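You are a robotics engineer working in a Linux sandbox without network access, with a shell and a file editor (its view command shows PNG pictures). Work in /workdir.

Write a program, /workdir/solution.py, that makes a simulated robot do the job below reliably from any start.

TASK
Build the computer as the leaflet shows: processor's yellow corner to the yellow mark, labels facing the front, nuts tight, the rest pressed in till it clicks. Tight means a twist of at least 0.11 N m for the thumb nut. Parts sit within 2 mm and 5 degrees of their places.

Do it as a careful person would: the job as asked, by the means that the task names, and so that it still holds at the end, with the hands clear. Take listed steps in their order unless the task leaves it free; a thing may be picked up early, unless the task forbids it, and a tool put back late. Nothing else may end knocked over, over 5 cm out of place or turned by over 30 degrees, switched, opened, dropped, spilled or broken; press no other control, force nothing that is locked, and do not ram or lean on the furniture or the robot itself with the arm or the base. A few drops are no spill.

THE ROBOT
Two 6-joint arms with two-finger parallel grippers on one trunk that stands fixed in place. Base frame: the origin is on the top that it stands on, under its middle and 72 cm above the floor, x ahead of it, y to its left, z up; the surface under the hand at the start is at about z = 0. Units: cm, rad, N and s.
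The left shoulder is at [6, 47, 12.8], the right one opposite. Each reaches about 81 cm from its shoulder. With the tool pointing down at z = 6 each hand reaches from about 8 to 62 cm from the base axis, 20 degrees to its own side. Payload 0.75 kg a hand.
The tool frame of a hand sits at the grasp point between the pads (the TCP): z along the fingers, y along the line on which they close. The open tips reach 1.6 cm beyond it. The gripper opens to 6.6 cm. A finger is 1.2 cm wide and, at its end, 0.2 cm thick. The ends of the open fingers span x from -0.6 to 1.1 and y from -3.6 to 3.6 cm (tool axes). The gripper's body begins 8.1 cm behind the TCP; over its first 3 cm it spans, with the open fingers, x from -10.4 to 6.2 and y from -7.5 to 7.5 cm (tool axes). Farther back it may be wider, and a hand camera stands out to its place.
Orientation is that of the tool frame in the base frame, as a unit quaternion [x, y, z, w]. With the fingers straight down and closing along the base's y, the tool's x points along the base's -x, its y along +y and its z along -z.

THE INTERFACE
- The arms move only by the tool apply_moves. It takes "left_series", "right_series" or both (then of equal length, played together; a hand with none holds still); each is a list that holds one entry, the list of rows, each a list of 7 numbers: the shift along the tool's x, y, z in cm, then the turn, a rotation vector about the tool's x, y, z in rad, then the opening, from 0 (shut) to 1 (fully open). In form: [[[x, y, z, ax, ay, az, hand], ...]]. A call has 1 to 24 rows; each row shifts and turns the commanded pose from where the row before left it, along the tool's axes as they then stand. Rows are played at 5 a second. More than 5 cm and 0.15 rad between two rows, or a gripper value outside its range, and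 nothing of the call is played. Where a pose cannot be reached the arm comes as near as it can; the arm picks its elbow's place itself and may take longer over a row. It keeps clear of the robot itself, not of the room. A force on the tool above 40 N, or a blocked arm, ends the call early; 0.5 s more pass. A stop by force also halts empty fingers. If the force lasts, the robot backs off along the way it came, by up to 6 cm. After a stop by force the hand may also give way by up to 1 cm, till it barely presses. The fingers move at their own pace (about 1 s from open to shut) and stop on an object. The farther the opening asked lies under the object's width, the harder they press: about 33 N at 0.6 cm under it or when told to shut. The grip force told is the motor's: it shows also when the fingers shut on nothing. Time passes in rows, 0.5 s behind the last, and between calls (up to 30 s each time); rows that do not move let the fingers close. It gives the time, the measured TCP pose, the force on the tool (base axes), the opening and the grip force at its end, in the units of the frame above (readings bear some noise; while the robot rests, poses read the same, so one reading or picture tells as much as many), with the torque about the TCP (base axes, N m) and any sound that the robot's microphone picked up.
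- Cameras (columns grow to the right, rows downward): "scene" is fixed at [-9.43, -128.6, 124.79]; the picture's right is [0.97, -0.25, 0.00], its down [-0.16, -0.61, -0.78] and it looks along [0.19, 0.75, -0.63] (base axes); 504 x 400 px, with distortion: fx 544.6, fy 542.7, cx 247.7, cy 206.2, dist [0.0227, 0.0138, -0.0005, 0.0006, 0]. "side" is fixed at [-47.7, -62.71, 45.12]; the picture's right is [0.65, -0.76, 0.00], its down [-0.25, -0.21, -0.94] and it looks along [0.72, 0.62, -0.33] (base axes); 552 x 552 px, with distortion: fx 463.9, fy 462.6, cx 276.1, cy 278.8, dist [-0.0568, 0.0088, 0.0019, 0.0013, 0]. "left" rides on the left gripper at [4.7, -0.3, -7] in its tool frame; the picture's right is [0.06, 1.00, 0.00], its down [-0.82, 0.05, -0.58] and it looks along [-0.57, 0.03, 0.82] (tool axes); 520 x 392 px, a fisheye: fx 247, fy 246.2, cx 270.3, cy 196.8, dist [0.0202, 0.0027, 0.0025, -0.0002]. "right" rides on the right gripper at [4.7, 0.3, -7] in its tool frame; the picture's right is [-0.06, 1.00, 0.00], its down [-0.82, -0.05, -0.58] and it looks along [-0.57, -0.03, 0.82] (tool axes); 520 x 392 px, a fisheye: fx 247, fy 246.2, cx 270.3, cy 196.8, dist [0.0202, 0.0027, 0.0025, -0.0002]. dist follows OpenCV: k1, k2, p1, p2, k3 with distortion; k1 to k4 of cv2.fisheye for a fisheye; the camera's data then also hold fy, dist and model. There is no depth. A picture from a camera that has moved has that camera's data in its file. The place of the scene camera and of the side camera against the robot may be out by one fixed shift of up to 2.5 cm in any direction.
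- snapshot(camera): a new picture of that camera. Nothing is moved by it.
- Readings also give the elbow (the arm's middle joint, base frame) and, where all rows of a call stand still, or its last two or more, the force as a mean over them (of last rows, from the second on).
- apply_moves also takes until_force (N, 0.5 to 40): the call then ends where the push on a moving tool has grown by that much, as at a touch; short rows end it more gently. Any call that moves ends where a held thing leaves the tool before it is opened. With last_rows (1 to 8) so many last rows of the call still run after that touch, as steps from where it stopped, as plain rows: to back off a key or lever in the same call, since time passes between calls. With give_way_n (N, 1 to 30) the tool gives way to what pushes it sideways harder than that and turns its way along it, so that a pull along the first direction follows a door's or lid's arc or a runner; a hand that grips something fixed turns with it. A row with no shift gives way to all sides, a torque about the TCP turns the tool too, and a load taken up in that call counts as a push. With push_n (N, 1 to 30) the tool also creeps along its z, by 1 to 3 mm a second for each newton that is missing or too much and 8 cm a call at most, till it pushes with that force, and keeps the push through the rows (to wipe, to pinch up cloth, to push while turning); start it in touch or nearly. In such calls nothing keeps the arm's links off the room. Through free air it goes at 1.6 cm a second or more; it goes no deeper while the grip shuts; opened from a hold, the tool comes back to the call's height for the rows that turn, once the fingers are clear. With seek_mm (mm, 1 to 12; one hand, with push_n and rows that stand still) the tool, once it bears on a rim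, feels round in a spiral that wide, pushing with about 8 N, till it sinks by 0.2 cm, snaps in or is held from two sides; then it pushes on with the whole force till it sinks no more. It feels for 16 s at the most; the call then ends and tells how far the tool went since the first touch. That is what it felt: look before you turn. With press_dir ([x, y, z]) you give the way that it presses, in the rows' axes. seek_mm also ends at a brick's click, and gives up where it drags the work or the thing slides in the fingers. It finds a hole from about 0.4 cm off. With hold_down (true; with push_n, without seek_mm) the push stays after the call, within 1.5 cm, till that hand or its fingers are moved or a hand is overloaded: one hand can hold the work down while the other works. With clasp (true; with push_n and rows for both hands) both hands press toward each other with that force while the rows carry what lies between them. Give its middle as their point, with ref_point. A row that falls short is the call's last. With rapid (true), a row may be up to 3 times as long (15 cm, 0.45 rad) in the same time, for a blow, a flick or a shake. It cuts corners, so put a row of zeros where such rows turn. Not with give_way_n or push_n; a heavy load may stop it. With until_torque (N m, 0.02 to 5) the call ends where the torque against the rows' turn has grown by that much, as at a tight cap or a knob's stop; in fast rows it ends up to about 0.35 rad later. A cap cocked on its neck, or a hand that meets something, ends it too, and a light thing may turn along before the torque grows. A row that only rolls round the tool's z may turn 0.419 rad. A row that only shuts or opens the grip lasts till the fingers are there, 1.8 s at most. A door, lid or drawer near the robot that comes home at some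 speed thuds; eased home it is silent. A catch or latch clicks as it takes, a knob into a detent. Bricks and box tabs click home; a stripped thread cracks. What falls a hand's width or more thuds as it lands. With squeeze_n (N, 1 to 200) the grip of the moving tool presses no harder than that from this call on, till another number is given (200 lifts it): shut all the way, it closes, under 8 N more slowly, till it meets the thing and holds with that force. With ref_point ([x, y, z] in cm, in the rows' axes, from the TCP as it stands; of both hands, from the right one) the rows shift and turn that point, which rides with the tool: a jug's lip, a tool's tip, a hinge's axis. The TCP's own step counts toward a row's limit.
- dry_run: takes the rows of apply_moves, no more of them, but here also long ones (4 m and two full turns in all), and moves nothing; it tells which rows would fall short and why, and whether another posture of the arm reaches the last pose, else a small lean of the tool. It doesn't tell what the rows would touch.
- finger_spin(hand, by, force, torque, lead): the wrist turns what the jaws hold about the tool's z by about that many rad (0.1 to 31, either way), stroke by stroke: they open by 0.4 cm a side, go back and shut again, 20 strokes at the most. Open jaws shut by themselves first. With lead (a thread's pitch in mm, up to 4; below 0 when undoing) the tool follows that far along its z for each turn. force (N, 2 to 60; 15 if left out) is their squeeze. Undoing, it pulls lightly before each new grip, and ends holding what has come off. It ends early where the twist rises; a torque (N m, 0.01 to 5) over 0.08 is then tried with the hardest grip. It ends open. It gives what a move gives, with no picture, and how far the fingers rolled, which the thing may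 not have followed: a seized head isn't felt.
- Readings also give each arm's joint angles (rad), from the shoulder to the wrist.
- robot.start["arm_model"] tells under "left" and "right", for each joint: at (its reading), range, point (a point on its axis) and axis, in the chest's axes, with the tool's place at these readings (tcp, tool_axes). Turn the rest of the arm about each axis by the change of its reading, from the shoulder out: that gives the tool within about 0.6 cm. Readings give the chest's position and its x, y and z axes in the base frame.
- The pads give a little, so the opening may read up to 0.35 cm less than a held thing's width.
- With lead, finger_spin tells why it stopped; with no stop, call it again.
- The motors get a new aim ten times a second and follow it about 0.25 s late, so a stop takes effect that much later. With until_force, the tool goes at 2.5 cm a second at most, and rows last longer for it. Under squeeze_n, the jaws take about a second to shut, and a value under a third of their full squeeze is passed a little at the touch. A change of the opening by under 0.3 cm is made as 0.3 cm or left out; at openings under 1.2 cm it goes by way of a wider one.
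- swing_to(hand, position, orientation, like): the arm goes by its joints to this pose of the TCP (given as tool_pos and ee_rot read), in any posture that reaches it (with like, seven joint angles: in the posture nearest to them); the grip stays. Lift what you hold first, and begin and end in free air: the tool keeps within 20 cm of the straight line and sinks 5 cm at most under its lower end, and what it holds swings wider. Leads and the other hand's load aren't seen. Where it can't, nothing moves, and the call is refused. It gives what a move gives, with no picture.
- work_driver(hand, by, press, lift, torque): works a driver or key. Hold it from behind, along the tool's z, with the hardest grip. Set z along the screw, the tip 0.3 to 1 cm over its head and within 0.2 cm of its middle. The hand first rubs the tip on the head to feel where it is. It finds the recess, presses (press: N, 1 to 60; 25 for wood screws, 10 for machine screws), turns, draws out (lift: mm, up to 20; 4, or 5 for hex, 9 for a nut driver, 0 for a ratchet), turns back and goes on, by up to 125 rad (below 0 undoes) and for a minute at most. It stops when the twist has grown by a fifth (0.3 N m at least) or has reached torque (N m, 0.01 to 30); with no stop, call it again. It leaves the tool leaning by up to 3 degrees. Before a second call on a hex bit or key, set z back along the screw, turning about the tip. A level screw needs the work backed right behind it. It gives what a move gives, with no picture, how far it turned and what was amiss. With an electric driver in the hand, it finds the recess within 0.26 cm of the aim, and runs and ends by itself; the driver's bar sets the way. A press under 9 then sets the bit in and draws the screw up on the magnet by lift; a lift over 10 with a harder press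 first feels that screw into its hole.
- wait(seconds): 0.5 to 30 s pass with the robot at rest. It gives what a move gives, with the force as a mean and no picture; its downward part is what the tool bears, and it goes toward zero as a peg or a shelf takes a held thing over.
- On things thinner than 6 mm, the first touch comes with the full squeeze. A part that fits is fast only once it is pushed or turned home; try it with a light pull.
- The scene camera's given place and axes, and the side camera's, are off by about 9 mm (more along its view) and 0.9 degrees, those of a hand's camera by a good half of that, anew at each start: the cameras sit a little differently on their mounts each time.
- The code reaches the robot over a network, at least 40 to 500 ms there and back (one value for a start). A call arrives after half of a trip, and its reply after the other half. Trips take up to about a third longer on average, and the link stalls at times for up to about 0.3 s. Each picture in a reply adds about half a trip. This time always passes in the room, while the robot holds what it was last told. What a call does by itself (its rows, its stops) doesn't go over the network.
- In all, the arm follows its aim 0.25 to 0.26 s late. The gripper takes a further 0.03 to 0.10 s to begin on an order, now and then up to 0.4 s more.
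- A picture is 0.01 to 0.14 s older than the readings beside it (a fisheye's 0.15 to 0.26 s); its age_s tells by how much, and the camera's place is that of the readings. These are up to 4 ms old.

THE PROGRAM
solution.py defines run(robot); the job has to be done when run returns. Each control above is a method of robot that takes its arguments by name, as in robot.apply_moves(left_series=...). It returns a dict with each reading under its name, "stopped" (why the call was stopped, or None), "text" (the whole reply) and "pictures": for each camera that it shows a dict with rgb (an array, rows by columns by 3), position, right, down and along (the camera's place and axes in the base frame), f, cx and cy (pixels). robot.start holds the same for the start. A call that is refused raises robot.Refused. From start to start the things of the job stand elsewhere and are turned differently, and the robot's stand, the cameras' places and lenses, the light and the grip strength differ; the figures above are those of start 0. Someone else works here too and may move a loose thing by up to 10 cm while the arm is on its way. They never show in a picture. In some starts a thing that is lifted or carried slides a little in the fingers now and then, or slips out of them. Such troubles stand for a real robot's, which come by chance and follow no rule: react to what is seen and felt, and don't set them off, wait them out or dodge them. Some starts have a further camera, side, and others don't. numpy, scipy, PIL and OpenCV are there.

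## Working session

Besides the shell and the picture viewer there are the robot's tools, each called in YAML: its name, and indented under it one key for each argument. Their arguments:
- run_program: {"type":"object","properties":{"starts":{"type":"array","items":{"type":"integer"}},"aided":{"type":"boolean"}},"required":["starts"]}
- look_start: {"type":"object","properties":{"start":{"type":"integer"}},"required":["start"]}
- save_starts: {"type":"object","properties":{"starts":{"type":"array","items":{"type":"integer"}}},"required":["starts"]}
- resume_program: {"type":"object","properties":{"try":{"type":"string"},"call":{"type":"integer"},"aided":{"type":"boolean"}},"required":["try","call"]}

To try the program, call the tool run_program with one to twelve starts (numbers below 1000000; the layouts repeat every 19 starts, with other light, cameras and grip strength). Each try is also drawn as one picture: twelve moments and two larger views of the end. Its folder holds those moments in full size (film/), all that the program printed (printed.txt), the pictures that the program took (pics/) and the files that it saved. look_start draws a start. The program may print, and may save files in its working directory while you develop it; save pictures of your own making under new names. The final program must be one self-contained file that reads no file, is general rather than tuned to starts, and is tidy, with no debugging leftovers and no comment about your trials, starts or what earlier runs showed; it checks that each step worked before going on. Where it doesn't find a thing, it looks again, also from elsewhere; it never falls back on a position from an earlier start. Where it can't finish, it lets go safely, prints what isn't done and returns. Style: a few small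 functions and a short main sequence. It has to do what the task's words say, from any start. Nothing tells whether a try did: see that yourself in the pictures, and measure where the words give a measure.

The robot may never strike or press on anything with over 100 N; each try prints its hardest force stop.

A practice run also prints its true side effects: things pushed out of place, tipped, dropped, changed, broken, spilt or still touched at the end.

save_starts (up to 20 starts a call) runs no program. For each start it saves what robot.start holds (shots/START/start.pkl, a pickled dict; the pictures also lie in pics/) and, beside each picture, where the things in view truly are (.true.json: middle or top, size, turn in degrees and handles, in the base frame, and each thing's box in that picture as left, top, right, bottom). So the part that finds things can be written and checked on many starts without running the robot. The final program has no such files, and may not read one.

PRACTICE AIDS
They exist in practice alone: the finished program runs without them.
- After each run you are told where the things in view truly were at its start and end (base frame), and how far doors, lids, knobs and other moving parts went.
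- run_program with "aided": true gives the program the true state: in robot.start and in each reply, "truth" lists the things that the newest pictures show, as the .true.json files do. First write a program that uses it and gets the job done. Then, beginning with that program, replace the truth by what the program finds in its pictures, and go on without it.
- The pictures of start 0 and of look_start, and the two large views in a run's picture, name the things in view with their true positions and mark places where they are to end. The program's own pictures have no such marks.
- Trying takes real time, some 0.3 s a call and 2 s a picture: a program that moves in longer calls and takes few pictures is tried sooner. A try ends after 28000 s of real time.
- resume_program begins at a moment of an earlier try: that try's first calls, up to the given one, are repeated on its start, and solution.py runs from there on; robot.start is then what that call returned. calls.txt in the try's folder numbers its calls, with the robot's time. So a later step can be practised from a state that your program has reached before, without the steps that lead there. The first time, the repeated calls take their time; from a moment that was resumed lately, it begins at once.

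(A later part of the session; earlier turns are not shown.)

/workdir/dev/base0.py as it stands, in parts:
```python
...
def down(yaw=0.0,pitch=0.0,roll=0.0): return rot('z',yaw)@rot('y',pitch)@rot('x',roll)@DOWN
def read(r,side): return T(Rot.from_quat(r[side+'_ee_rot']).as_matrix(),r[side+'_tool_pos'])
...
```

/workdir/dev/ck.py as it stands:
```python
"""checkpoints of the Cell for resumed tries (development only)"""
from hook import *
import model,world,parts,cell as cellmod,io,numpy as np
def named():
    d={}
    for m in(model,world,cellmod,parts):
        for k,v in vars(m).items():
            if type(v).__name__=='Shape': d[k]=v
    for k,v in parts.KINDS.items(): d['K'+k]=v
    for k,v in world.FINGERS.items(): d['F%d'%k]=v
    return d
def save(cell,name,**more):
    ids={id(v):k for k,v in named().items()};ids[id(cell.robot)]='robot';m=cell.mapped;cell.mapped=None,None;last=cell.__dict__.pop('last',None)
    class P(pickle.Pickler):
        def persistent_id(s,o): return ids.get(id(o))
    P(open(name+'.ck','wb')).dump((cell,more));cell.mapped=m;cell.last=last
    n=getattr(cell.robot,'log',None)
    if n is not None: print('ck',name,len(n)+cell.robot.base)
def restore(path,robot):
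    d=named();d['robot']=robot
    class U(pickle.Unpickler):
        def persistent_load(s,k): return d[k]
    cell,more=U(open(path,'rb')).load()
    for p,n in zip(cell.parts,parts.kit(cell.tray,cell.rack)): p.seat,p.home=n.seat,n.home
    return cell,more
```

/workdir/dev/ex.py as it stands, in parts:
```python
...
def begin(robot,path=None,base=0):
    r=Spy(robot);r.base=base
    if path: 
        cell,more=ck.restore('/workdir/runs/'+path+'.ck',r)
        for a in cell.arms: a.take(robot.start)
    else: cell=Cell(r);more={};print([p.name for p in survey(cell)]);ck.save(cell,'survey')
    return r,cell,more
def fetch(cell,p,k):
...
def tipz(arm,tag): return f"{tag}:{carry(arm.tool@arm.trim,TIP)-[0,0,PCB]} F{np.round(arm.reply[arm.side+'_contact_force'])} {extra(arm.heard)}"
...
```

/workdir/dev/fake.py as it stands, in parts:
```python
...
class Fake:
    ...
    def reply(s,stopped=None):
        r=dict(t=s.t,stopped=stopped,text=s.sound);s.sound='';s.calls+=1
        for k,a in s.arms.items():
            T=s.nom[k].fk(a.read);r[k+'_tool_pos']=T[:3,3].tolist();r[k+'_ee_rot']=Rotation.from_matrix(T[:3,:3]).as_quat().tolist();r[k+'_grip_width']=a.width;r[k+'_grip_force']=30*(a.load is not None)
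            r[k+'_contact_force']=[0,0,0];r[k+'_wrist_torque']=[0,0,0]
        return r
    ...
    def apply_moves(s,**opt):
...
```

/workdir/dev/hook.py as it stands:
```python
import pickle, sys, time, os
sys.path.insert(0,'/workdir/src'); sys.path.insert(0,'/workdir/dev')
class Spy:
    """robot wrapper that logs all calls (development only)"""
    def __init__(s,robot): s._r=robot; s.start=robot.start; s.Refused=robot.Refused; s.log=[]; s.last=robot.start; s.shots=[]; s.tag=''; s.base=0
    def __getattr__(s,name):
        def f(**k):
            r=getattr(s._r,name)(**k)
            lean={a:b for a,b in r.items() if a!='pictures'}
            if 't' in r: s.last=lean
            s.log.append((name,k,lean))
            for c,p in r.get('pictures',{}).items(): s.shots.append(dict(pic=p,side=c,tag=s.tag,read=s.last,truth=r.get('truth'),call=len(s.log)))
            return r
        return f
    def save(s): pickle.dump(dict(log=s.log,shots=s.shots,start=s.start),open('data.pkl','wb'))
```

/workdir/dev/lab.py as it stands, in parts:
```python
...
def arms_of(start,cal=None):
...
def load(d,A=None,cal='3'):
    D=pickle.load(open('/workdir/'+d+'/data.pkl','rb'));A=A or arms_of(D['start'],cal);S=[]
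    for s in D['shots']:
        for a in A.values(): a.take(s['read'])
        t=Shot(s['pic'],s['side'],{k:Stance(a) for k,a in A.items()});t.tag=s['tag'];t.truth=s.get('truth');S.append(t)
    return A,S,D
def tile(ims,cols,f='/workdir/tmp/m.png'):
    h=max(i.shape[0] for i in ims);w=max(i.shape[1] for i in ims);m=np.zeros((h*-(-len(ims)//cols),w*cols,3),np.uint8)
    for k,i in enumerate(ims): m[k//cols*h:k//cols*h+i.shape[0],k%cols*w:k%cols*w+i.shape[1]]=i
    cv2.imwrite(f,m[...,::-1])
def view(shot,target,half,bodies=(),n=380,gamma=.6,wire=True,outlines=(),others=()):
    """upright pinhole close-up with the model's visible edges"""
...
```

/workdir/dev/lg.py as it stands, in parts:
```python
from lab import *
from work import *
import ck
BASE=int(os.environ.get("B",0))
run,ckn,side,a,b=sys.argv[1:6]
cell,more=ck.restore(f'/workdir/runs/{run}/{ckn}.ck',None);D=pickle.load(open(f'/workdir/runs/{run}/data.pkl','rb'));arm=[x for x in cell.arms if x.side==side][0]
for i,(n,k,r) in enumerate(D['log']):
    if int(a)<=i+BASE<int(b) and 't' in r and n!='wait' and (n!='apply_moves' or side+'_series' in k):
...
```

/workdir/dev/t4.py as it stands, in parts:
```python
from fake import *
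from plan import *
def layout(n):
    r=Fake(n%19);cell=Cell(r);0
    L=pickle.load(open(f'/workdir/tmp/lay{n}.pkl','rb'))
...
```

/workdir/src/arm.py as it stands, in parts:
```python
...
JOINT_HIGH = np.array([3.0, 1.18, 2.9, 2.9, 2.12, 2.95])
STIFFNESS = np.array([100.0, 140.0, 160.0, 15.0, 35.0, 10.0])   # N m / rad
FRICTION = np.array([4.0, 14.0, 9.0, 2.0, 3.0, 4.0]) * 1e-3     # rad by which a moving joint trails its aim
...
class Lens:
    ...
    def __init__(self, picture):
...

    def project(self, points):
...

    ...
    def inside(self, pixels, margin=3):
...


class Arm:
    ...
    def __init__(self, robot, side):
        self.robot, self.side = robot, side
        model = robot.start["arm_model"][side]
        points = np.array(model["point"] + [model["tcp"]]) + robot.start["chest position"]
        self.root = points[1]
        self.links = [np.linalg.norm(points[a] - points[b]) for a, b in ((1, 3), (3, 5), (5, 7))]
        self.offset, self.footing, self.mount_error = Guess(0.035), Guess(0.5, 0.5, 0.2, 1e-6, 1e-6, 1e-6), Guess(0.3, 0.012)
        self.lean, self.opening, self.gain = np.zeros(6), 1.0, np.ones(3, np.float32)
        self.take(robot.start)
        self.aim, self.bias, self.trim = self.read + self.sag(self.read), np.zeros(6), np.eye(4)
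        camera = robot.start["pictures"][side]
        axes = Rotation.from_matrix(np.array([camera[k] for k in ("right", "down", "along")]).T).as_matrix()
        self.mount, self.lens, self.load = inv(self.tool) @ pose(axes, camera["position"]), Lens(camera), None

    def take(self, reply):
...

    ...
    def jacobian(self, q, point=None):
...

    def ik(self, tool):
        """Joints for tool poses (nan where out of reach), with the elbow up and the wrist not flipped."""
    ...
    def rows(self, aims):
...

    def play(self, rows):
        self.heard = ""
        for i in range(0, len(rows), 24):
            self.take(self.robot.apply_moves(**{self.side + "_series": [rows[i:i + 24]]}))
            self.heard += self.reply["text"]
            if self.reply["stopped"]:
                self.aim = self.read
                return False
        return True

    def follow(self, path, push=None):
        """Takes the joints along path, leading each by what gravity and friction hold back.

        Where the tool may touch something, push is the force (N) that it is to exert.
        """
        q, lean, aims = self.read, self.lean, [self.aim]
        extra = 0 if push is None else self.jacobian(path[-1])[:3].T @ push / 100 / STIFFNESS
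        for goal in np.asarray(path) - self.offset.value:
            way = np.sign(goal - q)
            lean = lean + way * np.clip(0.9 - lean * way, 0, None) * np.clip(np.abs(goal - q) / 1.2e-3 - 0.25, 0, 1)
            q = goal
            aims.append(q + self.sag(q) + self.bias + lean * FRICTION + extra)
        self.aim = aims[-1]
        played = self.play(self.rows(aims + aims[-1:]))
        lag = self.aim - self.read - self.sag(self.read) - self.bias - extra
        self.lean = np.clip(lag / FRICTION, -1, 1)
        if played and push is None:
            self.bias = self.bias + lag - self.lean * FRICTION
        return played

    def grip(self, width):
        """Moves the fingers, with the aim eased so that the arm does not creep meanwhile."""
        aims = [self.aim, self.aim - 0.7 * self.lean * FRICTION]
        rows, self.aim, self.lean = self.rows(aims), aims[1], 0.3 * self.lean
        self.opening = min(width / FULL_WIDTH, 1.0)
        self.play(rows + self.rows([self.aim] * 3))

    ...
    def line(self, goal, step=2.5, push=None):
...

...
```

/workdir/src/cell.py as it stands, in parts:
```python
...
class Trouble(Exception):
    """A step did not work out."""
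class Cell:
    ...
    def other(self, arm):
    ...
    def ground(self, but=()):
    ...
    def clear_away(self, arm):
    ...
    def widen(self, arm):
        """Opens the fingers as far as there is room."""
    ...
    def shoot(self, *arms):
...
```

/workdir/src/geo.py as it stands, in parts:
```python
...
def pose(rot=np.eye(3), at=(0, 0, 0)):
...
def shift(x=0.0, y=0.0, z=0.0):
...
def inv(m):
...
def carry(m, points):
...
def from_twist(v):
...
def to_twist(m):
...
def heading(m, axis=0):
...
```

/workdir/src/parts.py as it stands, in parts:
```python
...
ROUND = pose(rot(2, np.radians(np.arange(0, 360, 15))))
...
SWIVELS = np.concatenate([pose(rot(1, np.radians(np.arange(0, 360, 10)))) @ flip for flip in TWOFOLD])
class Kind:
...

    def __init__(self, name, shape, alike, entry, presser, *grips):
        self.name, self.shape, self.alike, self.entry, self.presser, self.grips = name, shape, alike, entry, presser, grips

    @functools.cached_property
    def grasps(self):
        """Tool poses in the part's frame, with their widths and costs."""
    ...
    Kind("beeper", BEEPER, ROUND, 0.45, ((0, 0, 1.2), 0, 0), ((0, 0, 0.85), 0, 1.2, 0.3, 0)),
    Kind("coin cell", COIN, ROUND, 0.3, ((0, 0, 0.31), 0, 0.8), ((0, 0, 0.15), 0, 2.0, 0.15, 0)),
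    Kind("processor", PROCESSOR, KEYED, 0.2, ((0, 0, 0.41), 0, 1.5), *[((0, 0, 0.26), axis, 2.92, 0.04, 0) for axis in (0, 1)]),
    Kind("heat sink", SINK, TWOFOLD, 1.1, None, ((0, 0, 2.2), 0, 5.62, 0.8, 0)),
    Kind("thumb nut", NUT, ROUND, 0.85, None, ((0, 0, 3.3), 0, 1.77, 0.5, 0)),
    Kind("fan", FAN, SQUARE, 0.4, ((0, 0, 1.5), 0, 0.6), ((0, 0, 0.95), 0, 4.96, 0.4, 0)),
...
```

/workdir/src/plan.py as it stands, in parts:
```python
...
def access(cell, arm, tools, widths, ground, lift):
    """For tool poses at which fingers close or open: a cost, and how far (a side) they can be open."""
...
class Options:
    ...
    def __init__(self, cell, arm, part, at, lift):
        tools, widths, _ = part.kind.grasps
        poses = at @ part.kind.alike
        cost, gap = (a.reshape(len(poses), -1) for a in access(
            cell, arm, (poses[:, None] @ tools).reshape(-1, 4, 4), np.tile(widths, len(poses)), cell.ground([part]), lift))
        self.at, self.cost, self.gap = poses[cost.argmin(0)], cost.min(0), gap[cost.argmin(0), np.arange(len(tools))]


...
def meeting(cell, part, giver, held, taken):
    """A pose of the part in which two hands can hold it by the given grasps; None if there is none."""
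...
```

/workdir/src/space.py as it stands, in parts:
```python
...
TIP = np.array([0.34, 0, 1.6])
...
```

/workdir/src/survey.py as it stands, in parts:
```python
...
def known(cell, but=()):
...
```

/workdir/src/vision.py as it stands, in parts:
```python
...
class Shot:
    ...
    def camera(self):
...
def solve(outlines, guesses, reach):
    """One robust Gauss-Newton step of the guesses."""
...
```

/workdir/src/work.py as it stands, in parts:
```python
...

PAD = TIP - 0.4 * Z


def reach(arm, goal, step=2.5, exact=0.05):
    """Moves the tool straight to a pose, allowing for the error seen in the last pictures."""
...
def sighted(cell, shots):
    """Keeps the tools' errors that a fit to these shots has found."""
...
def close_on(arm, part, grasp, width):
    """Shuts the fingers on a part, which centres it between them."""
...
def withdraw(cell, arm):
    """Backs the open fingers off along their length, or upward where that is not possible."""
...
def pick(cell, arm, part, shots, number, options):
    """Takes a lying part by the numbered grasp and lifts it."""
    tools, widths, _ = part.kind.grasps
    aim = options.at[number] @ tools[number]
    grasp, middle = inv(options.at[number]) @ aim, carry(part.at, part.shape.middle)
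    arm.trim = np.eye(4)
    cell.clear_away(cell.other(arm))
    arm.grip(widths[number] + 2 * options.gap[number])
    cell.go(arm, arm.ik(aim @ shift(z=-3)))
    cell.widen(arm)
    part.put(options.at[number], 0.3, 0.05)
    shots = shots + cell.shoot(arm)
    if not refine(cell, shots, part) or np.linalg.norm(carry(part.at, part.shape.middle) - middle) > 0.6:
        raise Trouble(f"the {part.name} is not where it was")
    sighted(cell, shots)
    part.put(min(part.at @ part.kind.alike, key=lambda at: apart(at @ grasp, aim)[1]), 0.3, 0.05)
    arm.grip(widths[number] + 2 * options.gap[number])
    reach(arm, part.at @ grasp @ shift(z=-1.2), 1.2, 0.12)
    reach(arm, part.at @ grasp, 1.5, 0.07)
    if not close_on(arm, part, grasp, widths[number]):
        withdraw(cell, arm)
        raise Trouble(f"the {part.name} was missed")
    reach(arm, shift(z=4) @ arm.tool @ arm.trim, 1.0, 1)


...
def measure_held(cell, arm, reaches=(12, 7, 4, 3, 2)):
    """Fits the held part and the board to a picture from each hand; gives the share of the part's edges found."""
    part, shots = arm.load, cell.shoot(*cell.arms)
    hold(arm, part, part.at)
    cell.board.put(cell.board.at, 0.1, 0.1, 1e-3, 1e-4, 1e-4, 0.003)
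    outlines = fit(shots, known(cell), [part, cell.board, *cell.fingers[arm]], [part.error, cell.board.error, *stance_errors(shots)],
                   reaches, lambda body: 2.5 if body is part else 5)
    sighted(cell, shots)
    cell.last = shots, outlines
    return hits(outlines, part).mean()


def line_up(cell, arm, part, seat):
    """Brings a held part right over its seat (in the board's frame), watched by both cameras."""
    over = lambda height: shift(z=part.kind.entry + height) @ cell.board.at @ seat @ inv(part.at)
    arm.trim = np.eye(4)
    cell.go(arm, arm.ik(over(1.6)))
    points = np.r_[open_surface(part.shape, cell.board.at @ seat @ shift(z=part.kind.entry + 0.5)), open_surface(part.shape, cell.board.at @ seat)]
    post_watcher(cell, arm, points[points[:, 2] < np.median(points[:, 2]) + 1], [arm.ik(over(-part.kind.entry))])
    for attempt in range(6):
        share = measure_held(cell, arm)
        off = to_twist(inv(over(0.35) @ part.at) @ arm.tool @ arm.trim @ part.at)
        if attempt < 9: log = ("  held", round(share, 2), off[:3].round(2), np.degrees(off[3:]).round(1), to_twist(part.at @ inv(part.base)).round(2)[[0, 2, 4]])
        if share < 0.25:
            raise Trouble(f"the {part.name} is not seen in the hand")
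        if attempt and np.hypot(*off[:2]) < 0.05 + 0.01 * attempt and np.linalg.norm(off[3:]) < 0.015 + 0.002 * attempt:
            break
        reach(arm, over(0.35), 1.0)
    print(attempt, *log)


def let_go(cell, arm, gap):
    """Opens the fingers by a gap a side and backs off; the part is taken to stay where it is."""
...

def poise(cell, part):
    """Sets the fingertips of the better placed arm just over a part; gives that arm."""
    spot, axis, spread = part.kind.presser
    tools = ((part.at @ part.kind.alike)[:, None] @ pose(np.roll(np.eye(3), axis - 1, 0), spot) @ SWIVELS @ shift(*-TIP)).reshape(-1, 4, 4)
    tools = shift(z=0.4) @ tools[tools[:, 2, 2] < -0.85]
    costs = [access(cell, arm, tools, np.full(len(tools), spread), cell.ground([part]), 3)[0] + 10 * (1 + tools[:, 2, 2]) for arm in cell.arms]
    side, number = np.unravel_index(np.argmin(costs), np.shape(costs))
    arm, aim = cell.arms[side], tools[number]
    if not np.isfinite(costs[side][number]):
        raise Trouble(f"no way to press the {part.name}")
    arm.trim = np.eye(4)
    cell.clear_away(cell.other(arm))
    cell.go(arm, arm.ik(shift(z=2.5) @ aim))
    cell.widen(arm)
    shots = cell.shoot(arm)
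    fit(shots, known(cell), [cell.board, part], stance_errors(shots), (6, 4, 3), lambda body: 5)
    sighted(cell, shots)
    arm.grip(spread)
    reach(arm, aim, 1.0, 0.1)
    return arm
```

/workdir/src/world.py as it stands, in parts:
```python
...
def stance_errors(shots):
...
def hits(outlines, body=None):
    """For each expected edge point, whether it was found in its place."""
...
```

resume_program:
  try: "018_start14"
  call: 262

```text
start 14: the program ran to its end; ended at 511 s after 11 calls; force stops 0; side effects: none; picture: runs/019_start14/film.png
truly, at the start (base frame, cm): processor middle [23.1, -21.8, 1.5], turned -1.0 degrees; heat sink middle [53.3, -38.7, 1.7], turned 47.0 degrees; thumb nut middle [28.7, -17.2, 1.5], turned 155.0 degrees; thumb nut middle [29.3, -22.3, 2.6], turned -81.0 degrees; thumb nut middle [29.8, -25.8, 2.6], turned -81.0 degrees; thumb nut middle [30.4, -29.2, 2.6], turned -81.0 degrees; cooling fan middle [25.5, -36.6, 1.4], turned -22.0 degrees; memory stick middle [30.1, 35.5, 2.3], turned 25.0 degrees; memory stick middle [32.0, 31.4, 2.3], turned 25.0 degrees; graphics card middle [25.9, 44.7, 4.1], turned -65.0 degrees; network card middle [28.5, 40.5, 3.7], turned -65.0 degrees; disk drive middle [34.9, -32.6, 5.6], turned -81.0 degrees; disk drive middle [39.5, -31.8, 5.6], turned -81.0 degrees; coin cell middle [23.8, -26.5, 1.5], turned -81.0 degrees; beeper middle [16.3, -2.4, 0.6], turned 178.0 degrees; mainboard frame middle [33.8, 4.0, 2.5], turned -90.0 degrees
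truly, at the end (base frame, cm): processor middle [35.6, 4.7, 2.5], turned -90.0 degrees; heat sink middle [53.3, -38.7, 1.7], turned 47.0 degrees; thumb nut middle [28.7, -17.2, 1.5], turned 179.0 degrees; thumb nut middle [29.3, -22.3, 2.6], turned -81.0 degrees; thumb nut middle [29.8, -25.8, 2.6], turned -81.0 degrees; thumb nut middle [30.4, -29.2, 2.6], turned -81.0 degrees; cooling fan middle [25.5, -36.6, 1.4], turned -22.0 degrees; memory stick middle [30.1, 35.5, 2.3], turned 25.0 degrees; memory stick middle [32.0, 31.4, 2.3], turned 25.0 degrees; graphics card middle [25.9, 44.7, 4.1], turned -65.0 degrees; network card middle [28.5, 40.5, 3.7], turned -65.0 degrees; disk drive middle [34.9, -32.6, 5.6], turned -81.0 degrees; disk drive middle [39.5, -31.8, 5.6], turned -81.0 degrees; coin cell middle [27.2, 16.7, 2.4], turned -69.0 degrees; beeper middle [25.8, 13.7, 2.6], turned -121.0 degrees; mainboard frame middle [33.8, 4.0, 2.5], turned -90.0 degrees
left poised:[26.94 16.94  1.03] F[ 2. -2.  4.]  [-0.03  6.65  8.25 -4.07 -4.08 -0.03]
   p5:[27.   16.87  0.57] F[ 2. -2.  9.]  2.3
   p10:[26.98 16.9   0.46] F[-1.  2. 14.] heard: snap 2.3
wait:[26.99 16.9   0.46] F[-1.  2. 14.] heard: snap
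up3:[26.57 17.55  1.95] F[ 0. -1. -8.]  joints vs reset [ -4.17  27.49  19.12  -4.39 -13.3   -0.  ] vs old aim [ -1.61  29.83  20.85  -4.89 -31.43   4.57]
```

```bash
cd /workdir/dev; cat > fr4.py <<'E'
from lab import *
np.set_printoptions(precision=2,suppress=True,linewidth=200)
def series(run,side):
    D=pickle.load(open(f'/workdir/runs/{run}/data.pkl','rb'));a=arms_of(D['start'],None)[side] if 'arm_model' in D['start'] else arms_of(pickle.load(open('/workdir/shots/14/start.pkl','rb')),None)[side]
    a.take(D['start']);cmd=a.tool;out=[]
    for n,k,r in D['log']:
        if 't' not in r: continue
        for row in k.get(side+'_series',[[]])[0]: cmd=cmd@from_twist(np.array(row[:6]))
        a.take(r)
        if r['stopped']: break
        if side+'_series' in k:
            J=a.jacobian(a.read);tau=J[:3].T@r[side+'_contact_force']/100+J[3:].T@r[side+'_wrist_torque'];out.append(np.r_[a.ik(cmd)-a.read,tau,a.sag(a.read)])
    return np.array(out)
for run in sys.argv[1:]:
  for side in('left','right'):
    o=series(run,side);print(run,side,len(o))
    for j in range(6):
        A=np.c_[o[:,6+j],o[:,12+j],np.ones(len(o))];c,*_=np.linalg.lstsq(A,o[:,j],rcond=None);print('  j',j+1,'K',round(-1/c[0],1),'sag',c[1].round(2),'off',(c[2]*1e3).round(1),'res',(np.std(A@c-o[:,j])*1e3).round(1),'of',(np.std(o[:,j])*1e3).round(1))
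E
python fr4.py 012_start14 011_start5
```

```text
012_start14 left 35
  j 1 K 723.2 sag 0.0 off -4.4 res 6.5 of 6.6
  j 2 K 474.0 sag 0.41 off 9.6 res 12.2 of 12.7
  j 3 K 695.7 sag 5.36 off 26.1 res 6.3 of 7.7
  j 4 K 176.4 sag 0.0 off 4.3 res 8.1 of 8.2
  j 5 K 9455.0 sag 0.0 off -0.5 res 6.4 of 6.4
  j 6 K 18.3 sag 0.0 off -4.6 res 7.9 of 8.4
012_start14 right 23
  j 1 K 5130.6 sag 0.0 off -1.8 res 3.5 of 3.5
  j 2 K -375.6 sag 0.71 off 5.1 res 10.5 of 11.0
  j 3 K 577.9 sag -11.27 off -64.4 res 11.2 of 12.9
  j 4 K 134.0 sag 0.0 off 8.7 res 8.7 of 9.0
  j 5 K 4658.7 sag 0.0 off -4.1 res 7.7 of 7.7
  j 6 K -133.5 sag 0.0 off 0.4 res 8.3 of 8.3
011_start5 left 20
  j 1 K -1568.3 sag 0.0 off -4.9 res 4.2 of 4.2
  j 2 K 2200.9 sag 0.19 off 3.4 res 11.4 of 11.4
  j 3 K 611.6 sag 26.82 off 155.0 res 9.0 of 11.0
  j 4 K -294.4 sag 0.0 off 8.0 res 8.3 of 8.4
  j 5 K 928.6 sag 0.0 off 0.9 res 5.8 of 6.3
  j 6 K 15.6 sag 0.0 off -5.5 res 6.2 of 6.9
011_start5 right 19
  j 1 K -16594.0 sag 0.0 off 1.0 res 4.6 of 4.6
  j 2 K 1748.3 sag 1.11 off 12.6 res 12.1 of 12.8
  j 3 K 825.8 sag 49.81 off 293.3 res 12.2 of 13.8
  j 4 K 315.7 sag 0.0 off -0.7 res 6.1 of 6.1
  j 5 K 223024.2 sag 0.0 off -4.6 res 8.5 of 8.5
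  j 6 K 14.2 sag 0.0 off 0.7 res 5.3 of 6.4
```

```bash
cd /workdir
python - <<'E'
s=open('src/arm.py').read()
s=s.replace("STIFFNESS = np.array([100.0, 140.0, 160.0, 15.0, 35.0, 10.0])   # N m / rad","STIFFNESS = np.array([200.0, 280.0, 300.0, 30.0, 60.0, 20.0])   # N m / rad")
s=s.replace('''    def play(self, rows):
        self.heard = ""
        for i in range(0, len(rows), 24):
            self.take(self.robot.apply_moves(**{self.side + "_series": [rows[i:i + 24]]}))
            self.heard += self.reply["text"]
''','''    def play(self, rows, **options):
        for i in range(0, len(rows), 24):
            self.take(self.robot.apply_moves(**{self.side + "_series": [rows[i:i + 24]]}, **options))
            self.clicked |= any(line.startswith("heard") and ("snap" in line or "click" in line) for line in self.reply["text"].splitlines())
''')
s=s.replace("self.lean, self.opening, self.gain = np.zeros(6), 1.0, np.ones(3, np.float32)","self.lean, self.opening, self.gain, self.pressing, self.clicked = np.zeros(6), 1.0, np.ones(3, np.float32), 0, False")
s=s.replace("        self.aim = aims[-1]\n        played","        self.aim, self.pressing = aims[-1], 0\n        played")
s=s.replace('''    def grip(self, width):''','''    def press(self, force, **options):
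        """Presses straight down with a force (N), which takes the commanded pose along."""
        before = self.tool
        if self.play(self.rows([self.aim] * 9), push_n=force, press_dir=(-before[2, :3]).tolist(), **options):
            gone = (self.tool - before)[:3, 3] * (1 if options else Z) - (force - self.pressing) / 28 * Z
            self.aim, self.pressing = self.aim + np.linalg.solve(self.jacobian(self.aim), np.r_[gone, 0, 0, 0]), force

    def grip(self, width):''')
open('src/arm.py','w').write(s)

s=open('src/parts.py').read()
open('src/parts.py','w').write(s)

s=open('src/work.py').read()
s=s.replace('''        if attempt < 9: log = ("  held", round(share, 2), off[:3].round(2), np.degrees(off[3:]).round(1), to_twist(part.at @ inv(part.base)).round(2)[[0, 2, 4]])
''','')
s=s.replace("    print(attempt, *log)\n","    note('  lined', attempt, round(share, 2), off[:3], np.degrees(off[3:]).round(1), 'tip', carry(inv(part.at), TIP))  # dbg\n")
s=s.replace("    cell.last = shots, outlines\n","    cell.last = shots, outlines  # dbg\n")
s=s.replace('''    reach(arm, part.at @ grasp, 1.5, 0.07)
''','''    reach(arm, part.at @ grasp, 1.5, 0.07)
    if part.kind.lands:
        arm.line(shift(z=-0.1) @ arm.tool, push=-2 * Z)
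''')
s+='''

def hand_over(cell, giver, number):
    """Passes the held part to the other hand, which takes it by the numbered grasp."""
    part, taker = giver.load, cell.other(giver)
    grasp, width = (column[number] for column in part.kind.grasps[:2])
    at = meeting(cell, part, giver, inv(part.at), grasp)
    if at is None:
        raise Trouble(f"no place to pass the {part.name} on")
    aim = lambda back: giver.tool @ giver.trim @ part.at @ grasp @ shift(z=-back)
    giver.trim = taker.trim = np.eye(4)
    cell.clear_away(taker)
    cell.go(giver, giver.ik(at @ inv(part.at)))
    taker.grip(width + 2.0)
    cell.go(taker, taker.ik(aim(5)))
    for back, exact in ((2.2, 0.15), (0, 0.1)):
        if measure_held(cell, giver) < 0.25:
            raise Trouble(f"the {part.name} is not seen in the hand")
        taker.grip(width + 1.4)
        reach(taker, aim(back), 1.2, exact)
    if not close_on(taker, part, grasp, width):
        withdraw(cell, taker)
        raise Trouble(f"the {part.name} was missed in passing it on")
    giver.load = None
    giver.grip(giver.width + 1.4)
    withdraw(cell, giver)


def press_in(arm, most):
    """Presses harder and harder until there is a click."""
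    for force in range(6, most + 1, 6):
        if not arm.clicked:
            arm.press(force)
            note('   ', force, carry(arm.tool @ arm.trim, TIP) - PCB * Z, arm.reply[arm.side + '_contact_force'][2], arm.clicked, arm.reply['stopped'] or '')  # dbg
    arm.follow([arm.joints], 0 * Z)


def insert(cell, arm, part, seat):
    """Lowers a lined-up part into its socket and pushes it as far as the hold allows."""
    tool = cell.board.at @ seat @ inv(part.at) @ inv(arm.trim)
    arm.clicked = False
    arm.line(shift(z=max(part.kind.entry - 0.55, 0)) @ tool, 0.5, 0 * Z)
    note('    entered', (arm.tool - tool)[:3, 3])  # dbg
    press_in(arm, part.kind.push)
    note('    height', (arm.tool - tool)[:3, 3])  # dbg


def inspect(cell, part):
    """Measures a part that has been let go at its seat; gives its pose against the seat."""
    for arm in cell.arms:
        cell.widen(arm)
    shots = cell.shoot(*cell.arms)
    part.put(part.at, 0.2, 0.05, pivot=carry(part.at, part.shape.middle))
    cell.board.put(cell.board.at, 0.1, 0.1, 1e-3, 1e-4, 1e-4, 0.003)
    outlines = fit(shots, known(cell), [part, cell.board], [part.error, cell.board.error, *stance_errors(shots)])
    off = inv(cell.board.at @ part.seat) @ part.at
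    cell.last = shots, outlines  # dbg
    note('    after', hits(outlines, part).mean().round(2), off[:3, 3], off[:3, 2], round(heading(off)))  # dbg
    return off
'''
s=s.replace("PAD = TIP - 0.4 * Z\n","PAD = TIP - 0.4 * Z\nnote = print  # dbg\n")
open('src/work.py','w').write(s)

s=open('src/parts.py').read()
s=s.replace('''    def __init__(self, name, shape, alike, entry, presser, *grips):
        self.name, self.shape, self.alike, self.entry, self.presser, self.grips = name, shape, alike, entry, presser, grips
''','''    def __init__(self, name, shape, alike, entry, presser, *grips, push=30, lands=False):
        self.name, self.shape, self.alike, self.entry, self.presser, self.grips = name, shape, alike, entry, presser, grips
        self.push, self.lands = push, lands
''')
s=s.replace("((0, 0, 0.15), 0, 2.0, 0.15, 0)),","((0, 0, 0.15), 0, 2.0, 0.15, 0), push=0),")
s=s.replace("for axis in (0, 1)]),","for axis in (0, 1)], push=12, lands=True),")
s=s.replace("0, 5.62, 0.8, 0)),","0, 5.62, 0.8, 0), push=6),")
s=s.replace("0, 1.77, 0.5, 0)),","0, 1.77, 0.5, 0), push=6),")
open('src/parts.py','w').write(s)
s=open('src/plan.py').read()
s=s.replace("cell.ground([part]), lift))\n","cell.ground([part]), lift))\n        gap = np.minimum(gap, 0.2) if part.kind.lands else gap\n")
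open('src/plan.py','w').write(s)
s=open('dev/ex.py').read()
s=s.replace("for a in cell.arms: a.take(robot.start)","for a in cell.arms: a.take(robot.start);a.clicked=False;a.pressing=0")
s+='''def do(cell,k):
    p=cell.parts[k]
    for n in range(3):
        try: arm,seat,gap=fetch(cell,p,k);break
        except Trouble as e:
            print('TROUBLE',e)
            if p.holder or n==2: raise
    finish(cell,k,arm,seat,gap)
def finish(cell,k,arm,seat,gap):
    p=cell.parts[k];insert(cell,arm,p,seat);ck.save(cell,f'held{k}',seat=seat,gap=gap);clicked=arm.clicked;let_go(cell,arm,gap);inspect(cell,p)
    if not clicked and p.kind.presser:
        arm=poise(cell,p);arm.clicked=False;arm.line(shift(z=-.4)@arm.tool,.5,0*Z);press_in(arm,30);withdraw(cell,arm);inspect(cell,p)
    ck.save(cell,f'in{k}',last=cell.last,part=p)
'''
open('dev/ex.py','w').write(s)
E
cat > solution.py <<'E'
import sys; sys.path.insert(0,'/workdir/dev')
from ex import *
def run(robot):
    r,cell,more=begin(robot,'018_start14/in1',210)
    try:
        p=cell.parts[1];arm=poise(cell,p);arm.line(shift(z=-.4)@arm.tool,.5,0*Z);press_in(arm,30);withdraw(cell,arm);inspect(cell,p)
        for k in (2,3,4): do(cell,k)
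    except Exception: traceback.print_exc(file=sys.stdout)
    finally: r.save()
E
cd dev; N=4 python t4.py 0 14
```

```text
0 beepe 3.0 r 20/20 g0.8/0.8 | coin  7.0 r 17/20 g0.8/0.8 | proce 0.2 r 10/10 g0.2/0.2 | heat  0.9 r 23/20 g0.8/0.8
14 beepe 0.2 l 0/0 g0.8/0.8 | coin  6.1 r 38/40 g0.8/0.8 | proce 0.4 r 9/10 g0.2/0.2 | heat  0.7 r 20/20 g0.8/0.8
```

resume_program:
  try: "018_start14"
  call: 210

```text
start 14: the program ran to its end; ended at 745 s after 209 calls; force stops 0; side effects: none; picture: runs/020_start14/film.png
truly, at the start (base frame, cm): processor middle [23.1, -21.8, 1.5], turned -1.0 degrees; heat sink middle [53.3, -38.7, 1.7], turned 47.0 degrees; thumb nut middle [28.7, -17.2, 1.5], turned 155.0 degrees; thumb nut middle [29.3, -22.3, 2.6], turned -81.0 degrees; thumb nut middle [29.8, -25.8, 2.6], turned -81.0 degrees; thumb nut middle [30.4, -29.2, 2.6], turned -81.0 degrees; cooling fan middle [25.5, -36.6, 1.4], turned -22.0 degrees; memory stick middle [30.1, 35.5, 2.3], turned 25.0 degrees; memory stick middle [32.0, 31.4, 2.3], turned 25.0 degrees; graphics card middle [25.9, 44.7, 4.1], turned -65.0 degrees; network card middle [28.5, 40.5, 3.7], turned -65.0 degrees; disk drive middle [34.9, -32.6, 5.6], turned -81.0 degrees; disk drive middle [39.5, -31.8, 5.6], turned -81.0 degrees; coin cell middle [23.8, -26.5, 1.5], turned -81.0 degrees; beeper middle [16.3, -2.4, 0.6], turned 178.0 degrees; mainboard frame middle [33.8, 4.0, 2.5], turned -90.0 degrees
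truly, at the end (base frame, cm): heat sink middle [35.6, 4.8, 4.4], turned 90.0 degrees; thumb nut middle [28.6, -17.3, 1.5], turned -116.0 degrees; thumb nut middle [29.3, -22.3, 2.6], turned -81.0 degrees; thumb nut middle [29.8, -25.7, 2.6], turned -81.0 degrees; thumb nut middle [38.6, -0.1, 5.8], turned -71.0 degrees; cooling fan middle [25.6, -36.5, 1.4], turned -22.0 degrees; memory stick middle [30.1, 35.5, 2.3], turned 25.0 degrees; memory stick middle [32.0, 31.4, 2.3], turned 25.0 degrees; graphics card middle [25.9, 44.7, 4.1], turned -65.0 degrees; network card middle [28.5, 40.5, 3.7], turned -65.0 degrees; disk drive middle [35.0, -32.5, 5.6], turned -81.0 degrees; disk drive middle [39.5, -31.8, 5.6], turned -81.0 degrees; coin cell middle [29.0, 18.3, 2.2], turned -85.0 degrees; beeper middle [25.8, 13.7, 2.6], turned -121.0 degrees; mainboard frame middle [33.8, 3.9, 2.5], turned -90.0 degrees; leaflet middle [58.6, 11.8, 13.3], turned -96.0 degrees
    6 [26.87 16.98  0.18] 6.3 False 
    12 [26.88 16.96  0.18] 14.9 False 
    18 [26.89 16.95  0.17] 19.8 False 
    24 [26.91 16.92  0.16] 27.2 False 
    30 [26.92 16.91  0.16] 32.9 False 
    after 0.55 [0.09 0.09 0.16] [0.   0.01 1.  ] 46
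processor right w 2.79 tilt 10
  lined 1 0.72 [-0.05  0.03  0.27] [0.4 0.1 0.1] tip [-0.   -0.03  0.24]
ck over2 267
    entered [-0.1  -0.04  0.14]
    6 [35.32  4.87  0.53] 8.0 False 
    12 [35.36  4.92  0.52] 13.3 False 
    height [ 0.01  0.04 -0.03]
ck held2 271
    after 0.82 [0.02 0.05 0.01] [0.   0.01 1.  ] 0
    6 [35.39  4.81  0.7 ] 10.0 False 
    12 [35.39  4.79  0.69] 14.7 False 
    18 [35.39  4.77  0.67] 20.8 False 
    24 [35.39  4.76  0.66] 25.3 False 
    30 [35.38  4.75  0.64] 31.9 False 
    after 0.83 [ 0.05 -0.03  0.01] [-0. -0.  1.] 0
ck in2 297
heat sink right w 5.55 tilt 20
  lined 3 0.63 [-0.06  0.05 -0.06] [-0.2  0.3 -0.1] tip [ 0.02 -0.32  2.  ]
ck over3 349
    entered [-0.1   0.07  0.31]
    6 [35.33  5.35  2.67] 5.1 False 
    height [-0.02  0.12 -0.01]
ck held3 352
    after 0.61 [ 0.    0.16 -0.02] [ 0.01 -0.    1.  ] 180
ck in3 357
thumb nut right w 1.65 tilt 10
  lined 3 0.74 [ 0.01 -0.04 -0.02] [-0.8 -0.1  0.1] tip [0.   0.19 2.89]
ck over4 410
    entered [-0.02 -0.06  0.85]
    6 [38.48  0.29  4.66] 9.6 False 
    height [-0.04 -0.07  0.43]
ck held4 413
    after 0.76 [0.05 0.03 0.45] [-0.02 -0.01  1.  ] -60
ck in4 419
```

```bash
cd /workdir/dev; cat > v7.py <<'E'
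from lab import *
from work import *
import ck
# v7.py run ck "(board point)" half base call call ... : logged shots at these calls, no wire
run,ckn,pt,half,base=sys.argv[1:6]
cell,more=ck.restore(f'/workdir/runs/{run}/{ckn}.ck',None);A={a.side:a for a in cell.arms};_,S,D=load('runs/'+run,A)
calls=[s['call']+int(base) for s in D['shots']];t=carry(cell.board.at,eval(pt))
if len(sys.argv)==6: print([(c,s.side[0]) for c,s in zip(calls,S) if np.linalg.norm(s.camera()[0][:3,3]-t)<25 and s.lens.inside(s.lens.project(carry(inv(s.camera()[0]),t)))])
else:
    ims=[view(S[calls.index(int(c))],t,float(half),[],300,wire=False) for c in sys.argv[6:]];tile(ims,min(5,len(ims)))
E
python v7.py 020_start14 in2 "(-6.59,12.74,PCB+.3)" 4 210; head -12 ../runs/020_start14/calls.txt | cut -c1-150; B=210 python lg.py 020_start14 in2 left 210 232
```

```text
[(214, 'l'), (229, 'l'), (323, 'r'), (333, 'r'), (342, 'r'), (349, 'r'), (357, 'r')]
1 3.7 s apply_moves
2 7.2 s apply_moves
3 8.5 s wait
4 8.7 s snapshot
5 15.0 s apply_moves
6 17.8 s apply_moves
7 19.0 s wait
8 19.3 s snapshot
9 25.9 s apply_moves
10 31.4 s apply_moves
11 35.6 s apply_moves
12 36.8 s wait
212 apply 15 [27.01 16.78  6.12] 6.6 [  7. -10.  -1.]  
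215 apply 3 [27.08 16.7   6.18] 0.9 [ 4. -6. -2.]  
216 apply 5 [26.92 16.74  3.57] 0.9 [ 1. -2.  5.]  
217 apply 2 [26.91 16.78  3.14] 0.9 [-6.  7. -1.]  
218 apply 2 [26.88 16.9   3.16] 0.9 [-2.  1. -2.]  
219 apply 2 [26.86 16.95  2.76] 0.9 [ 1. -1.  5.]  
220 apply 8 [26.86 16.93  2.33] 0.93 [ 1. -2.  6.]  
221 apply 8 [26.87 16.91  2.33] 0.96 [-0. -0. 15.]  
222 apply 8 [26.88 16.89  2.32] 0.99 [-2.  3. 20.]  
223 apply 8 [26.9  16.87  2.31] 1.05 [-3.  6. 27.]  
224 apply 8 [26.91 16.85  2.31] 1.08 [-4.  8. 33.]  
225 apply 2 [26.87 16.91  2.33] 0.93 [-1.  2. 10.]  
226 apply 4 [26.83 17.    5.77] 0.9 [-0.  0. -8.]  
227 apply 3 [26.82 17.01  5.82] 6.57 [ 3. -4. -2.]  
231 apply 13 [26.46 40.61 22.29] 6.57 [ 6. -3.  3.]  
```

```bash
cd /workdir/dev; python v7.py 020_start14 in2 "(-6.59,12.74,PCB+.3)" 4.5 210 214 229 230
```

```text
(no output)
```

View /workdir/tmp/m.png

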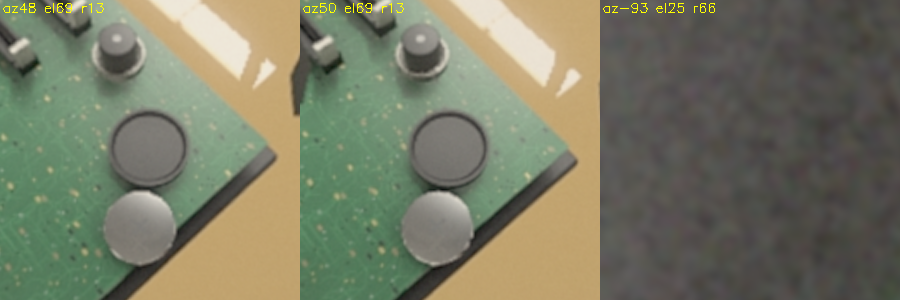

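```bash
cd /workdir; python - <<'E'
s=open('src/work.py').read()
i=s.index('def poise');j=s.index('def hand_over')
s=s[:i]+'''def hover(cell, part, tools, width):
    """Takes the better placed hand, open, to just above the best of some tool poses; gives the arm, the pose and a picture."""
    costs = [access(cell, arm, tools, np.full(len(tools), width), cell.ground([part]), 3)[0] + 10 * (1 + tools[:, 2, 2]) for arm in cell.arms]
    side, number = np.unravel_index(np.argmin(costs), np.shape(costs))
    if not np.isfinite(costs[side][number]):
        raise Trouble(f"no way to get at the {part.name}")
    arm, aim = cell.arms[side], inv(part.at) @ tools[number]
    arm.trim = np.eye(4)
    cell.clear_away(cell.other(arm))
    cell.go(arm, arm.ik(shift(z=2.8) @ tools[number]))
    cell.widen(arm)
    shots = cell.shoot(arm)
    fit(shots, known(cell), [cell.board, part], stance_errors(shots), (6, 4, 3), lambda body: 5)
    sighted(cell, shots)
    return arm, part.at @ aim


def poise(cell, part):
    """Sets two fingertips on a part; gives their arm."""
    spot, axis, spread = part.kind.presser
    tools = ((part.at @ part.kind.alike)[:, None] @ pose(np.roll(np.eye(3), axis - 1, 0), spot) @ SWIVELS @ shift(*-TIP)).reshape(-1, 4, 4)
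    arm, aim = hover(cell, part, shift(z=0.4) @ tools[tools[:, 2, 2] < -0.85], spread)
    arm.grip(spread)
    reach(arm, aim, 1.0, 0.1)
    arm.line(shift(z=-0.4) @ arm.tool, 0.5, 0 * Z)
    return arm


def tighten(cell, part):
    """Takes a nut that stands on its stud from straight above and spins it down."""
    stud = shift(z=(inv(cell.board.at @ part.seat) @ part.at)[2, 3]) @ cell.board.at @ part.seat
    arm, aim = hover(cell, part, stud @ ROUND @ shift(z=4.6) @ DOWN, 1.77)
    arm.grip(3.0)
    reach(arm, shift(z=1.3) @ aim, 1.0, 0.12)
    reach(arm, aim, 1.0, 0.06)
    return arm


'''+s[j:]
open('src/work.py','w').write(s)
s=open('dev/ex.py').read()
s=s.replace("arm.line(shift(z=-.4)@arm.tool,.5,0*Z);press_in","press_in").replace("l[:160]","l[:400]")
open('dev/ex.py','w').write(s)
s=open('src/parts.py').read()
s=s.replace("((0, 0, 0.41), 0, 1.5), *[","None, *[")
open('src/parts.py','w').write(s)
E
cat > solution.py <<'E'
import sys; sys.path.insert(0,'/workdir/dev')
from ex import *
def run(robot):
    r,cell,more=begin(robot,'020_start14/in4',419)
    try:
        p=cell.parts[4];arm=tighten(cell,p);ck.save(cell,'spin');print(arm.side,tipz(arm,'at') if setattr(arm,'heard','') is None else 0,arm.read)
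        for by in (6.3,12,31):
            t=arm.reply['t'];a=r.finger_spin(hand=arm.side,by=by,force=15,torque=0.15,lead=1.0);arm.take(a);arm.heard=a['text'];print(tipz(arm,by),round(a['t']-t),arm.read,arm.width,a['stopped'],[k for k in a if not k.startswith(('left','right'))])
        arm.aim=arm.read;arm.opening=arm.width/6.6;withdraw(cell,arm);inspect(cell,p);ck.save(cell,'in4',last=cell.last,part=p)
    except Exception: traceback.print_exc(file=sys.stdout)
    finally: r.save()
E
```

```text
(no output)
```

resume_program:
  try: "020_start14"
  call: 419

```text
start 14: the program ran to its end; ended at 853 s after 22 calls; force stops 0; side effects: none; picture: runs/021_start14/film.png
truly, at the start (base frame, cm): processor middle [23.1, -21.8, 1.5], turned -1.0 degrees; heat sink middle [53.3, -38.7, 1.7], turned 47.0 degrees; thumb nut middle [28.7, -17.2, 1.5], turned 155.0 degrees; thumb nut middle [29.3, -22.3, 2.6], turned -81.0 degrees; thumb nut middle [29.8, -25.8, 2.6], turned -81.0 degrees; thumb nut middle [30.4, -29.2, 2.6], turned -81.0 degrees; cooling fan middle [25.5, -36.6, 1.4], turned -22.0 degrees; memory stick middle [30.1, 35.5, 2.3], turned 25.0 degrees; memory stick middle [32.0, 31.4, 2.3], turned 25.0 degrees; graphics card middle [25.9, 44.7, 4.1], turned -65.0 degrees; network card middle [28.5, 40.5, 3.7], turned -65.0 degrees; disk drive middle [34.9, -32.6, 5.6], turned -81.0 degrees; disk drive middle [39.5, -31.8, 5.6], turned -81.0 degrees; coin cell middle [23.8, -26.5, 1.5], turned -81.0 degrees; beeper middle [16.3, -2.4, 0.6], turned 178.0 degrees; mainboard frame middle [33.8, 4.0, 2.5], turned -90.0 degrees
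truly, at the end (base frame, cm): processor middle [35.6, 4.6, 2.5], turned -90.0 degrees; heat sink middle [35.5, 4.7, 4.4], turned 90.0 degrees; thumb nut middle [28.6, -17.3, 1.5], turned -116.0 degrees; thumb nut middle [29.3, -22.3, 2.6], turned -81.0 degrees; thumb nut middle [29.8, -25.7, 2.6], turned -81.0 degrees; thumb nut middle [38.3, -2.2, 4.5], turned 168.0 degrees; cooling fan middle [25.6, -36.5, 1.4], turned -22.0 degrees; memory stick middle [30.1, 35.5, 2.3], turned 25.0 degrees; memory stick middle [32.0, 31.4, 2.3], turned 25.0 degrees; graphics card middle [25.9, 44.7, 4.1], turned -65.0 degrees; network card middle [28.5, 40.5, 3.7], turned -65.0 degrees; disk drive middle [35.0, -32.5, 5.6], turned -81.0 degrees; disk drive middle [39.5, -31.8, 5.6], turned -81.0 degrees; coin cell middle [29.1, 18.3, 2.2], turned -85.0 degrees; beeper middle [25.8, 13.7, 2.6], turned -122.0 degrees; mainboard frame middle [33.8, 3.9, 2.5], turned -90.0 degrees
ck spin 433
left at:[38.35  0.63  4.71] F[ 12. -16.   1.]  [-0.95  0.87  0.67 -0.07  1.58  0.88]
6.3:[38.56  0.18  4.32] F[  8. -10.   4.] fingers rolled: 1.798 strokes: 5 stopped: the arm has no room for the strokes 28 [-0.95  0.87  0.69 -0.06  1.56  3.06] 1.68 the arm has no room for the strokes ['stopped', 'text', 't', 'chest position', 'chest axes', 'stops so far', 'fingers rolled', 'strokes', 'pictures']
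12:[38.42  0.36  3.33] F[-14.  21.  -0.] fingers rolled: 0.052 strokes: 3 stopped: the arm has no room for the strokes 23 [-0.96  0.88  0.68 -0.05  1.57  3.06] 1.68 the arm has no room for the strokes ['stopped', 'text', 't', 'chest position', 'chest axes', 'stops so far', 'fingers rolled', 'strokes', 'pictures']
31:[38.28  0.6   2.38] F[-1.  3.  1.] fingers rolled: 0.052 strokes: 3 stopped: the arm has no room for the strokes 25 [-0.96  0.89  0.71 -0.04  1.55  3.06] 1.32 the arm has no room for the strokes ['stopped', 'text', 't', 'chest position', 'chest axes', 'stops so far', 'fingers rolled', 'strokes', 'pictures']
    after 0.12 [0.   0.01 0.45] [-0.02 -0.01  1.  ] -60
ck in4 441
```

```bash
cd /workdir/dev; python - <<'E'
import pickle,numpy as np
D=pickle.load(open('/workdir/runs/021_start14/data.pkl','rb'))
for n,k,r in D['log']:
    if 't' in r: print(n[:6],round(r['t']),r['left_tool_pos'],r['left_joint angles'],r['left_grip_width'],r['left_grip_force'],r['left_wrist_torque'])
print([r['text'] for n,k,r in D['log'] if n=='finger_spin'][0][-330:])
s=pickle.load(open('/workdir/shots/14/start.pkl','rb'));print(s['arm_model']['left']['range'])
E
python - <<'E'
import cv2,glob,numpy as np
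f=sorted(glob.glob('/workdir/runs/021_start14/film/*'));print([x[-12:] for x in f])
E
```

```text
apply_ 751 [41.63, 7.13, 12.32] [0.534, 0.503, 0.0, 1.517, 1.112, 1.127, -1.85] 6.57 0.0 [0.07, 0.01, 0.01]
apply_ 755 [41.63, 7.13, 12.3] [0.534, 0.503, 0.0, 1.517, 1.112, 1.127, -1.85] 6.57 0.1 [0.06, 0.03, -0.02]
apply_ 758 [38.27, -0.87, 12.0] [0.962, 0.853, 0.0, 0.588, 0.047, 1.628, -0.843] 6.57 0.0 [-0.33, -0.11, -0.02]
wait 759 [38.28, -0.87, 12.0] [0.962, 0.853, 0.0, 0.586, 0.047, 1.628, -0.843] 6.57 0.1 [-0.29, -0.07, -0.02]
apply_ 761 [38.28, -0.9, 12.3] [0.962, 0.862, 0.0, 0.56, 0.047, 1.648, -0.836] 2.97 0.0 [0.2, 0.29, -0.03]
apply_ 763 [38.27, -0.39, 9.84] [0.953, 0.885, 0.0, 0.6, 0.056, 1.634, -0.869] 2.97 0.1 [-0.15, -0.26, 0.05]
apply_ 764 [38.43, -0.44, 9.93] [0.948, 0.888, 0.0, 0.59, 0.066, 1.637, -0.881] 2.97 0.0 [0.31, 0.07, 0.02]
apply_ 765 [38.26, -0.38, 9.48] [0.949, 0.888, 0.0, 0.606, 0.066, 1.63, -0.878] 2.97 0.1 [0.01, 0.16, -0.03]
apply_ 766 [38.24, -0.34, 10.03] [0.949, 0.869, 0.0, 0.625, 0.065, 1.618, -0.878] 2.97 0.1 [-0.28, -0.07, -0.01]
apply_ 767 [38.29, -0.44, 9.05] [0.951, 0.86, 0.0, 0.672, 0.065, 1.571, -0.878] 2.97 0.0 [0.2, 0.24, -0.05]
apply_ 768 [38.39, -0.43, 9.14] [0.951, 0.86, 0.0, 0.672, 0.061, 1.569, -0.878] 2.97 0.0 [-0.29, -0.04, -0.02]
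apply_ 770 [38.36, -0.46, 8.94] [0.951, 0.871, 0.0, 0.658, 0.061, 1.58, -0.878] 2.97 0.1 [0.08, -0.1, -0.02]
apply_ 771 [38.26, -0.35, 8.72] [0.951, 0.871, 0.0, 0.663, 0.063, 1.58, -0.876] 2.97 0.1 [0.02, 0.02, 0.0]
finger 799 [38.25, -0.32, 8.33] [0.951, 0.867, 0.0, 0.684, 0.059, 1.562, -3.061] 1.68 12.7 [0.24, 0.21, 0.01]
finger 822 [38.12, -0.19, 7.32] [0.955, 0.885, 0.0, 0.684, 0.051, 1.567, -3.06] 1.68 12.6 [-0.32, -0.07, 0.0]
finger 847 [37.97, 0.02, 6.35] [0.96, 0.89, 0.0, 0.707, 0.04, 1.555, -3.061] 1.32 13.7 [0.11, -0.12, 0.01]
apply_ 849 [37.77, -0.31, 10.76] [0.965, 0.941, 0.0, 0.461, 0.04, 1.758, -3.06] 1.59 18.3 [-0.28, -0.08, 0.01]
apply_ 851 [37.68, -0.41, 9.76] [0.967, 0.948, 0.0, 0.482, 0.04, 1.738, -3.06] 6.6 0.1 [0.13, 0.23, -0.05]
wait 852 [37.67, -0.41, 9.76] [0.967, 0.948, 0.0, 0.482, 0.04, 1.738, -3.06] 6.6 0.0 [0.15, 0.21, -0.01]
orce: 0.1
right_joint angles: [0.332, -0.475, 0.0, 2.026, -0.026, 1.583, -0.463]
right_elbow: [-1.99, -49.71, 42.21]
chest position: [0.0, -0.01, 12.8]
chest axes: [[1.0, 0.0, 0.0], [0.0, 1.0, 0.0], [0.0, 0.0, 1.0]]
stops so far: 1, the hardest at 40 N
fingers rolled: 1.798
strokes: 5
stopped: the arm has no room for the strokes
[[-3.05433, 3.05433], [-1.81514, 1.22173], [0.0, 0.0], [0.03491, 3.10669], [-3.05433, 3.05433], [-1.8326, 2.19911], [-3.05433, 3.05433]]
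['/00_410s.png', '/01_434s.png', '/02_482s.png', '/03_508s.png', '/04_535s.png', '/05_564s.png', '/06_626s.png', '/07_661s.png', '/08_696s.png', '/09_733s.png', '/10_847s.png', '/11_853s.png']
```

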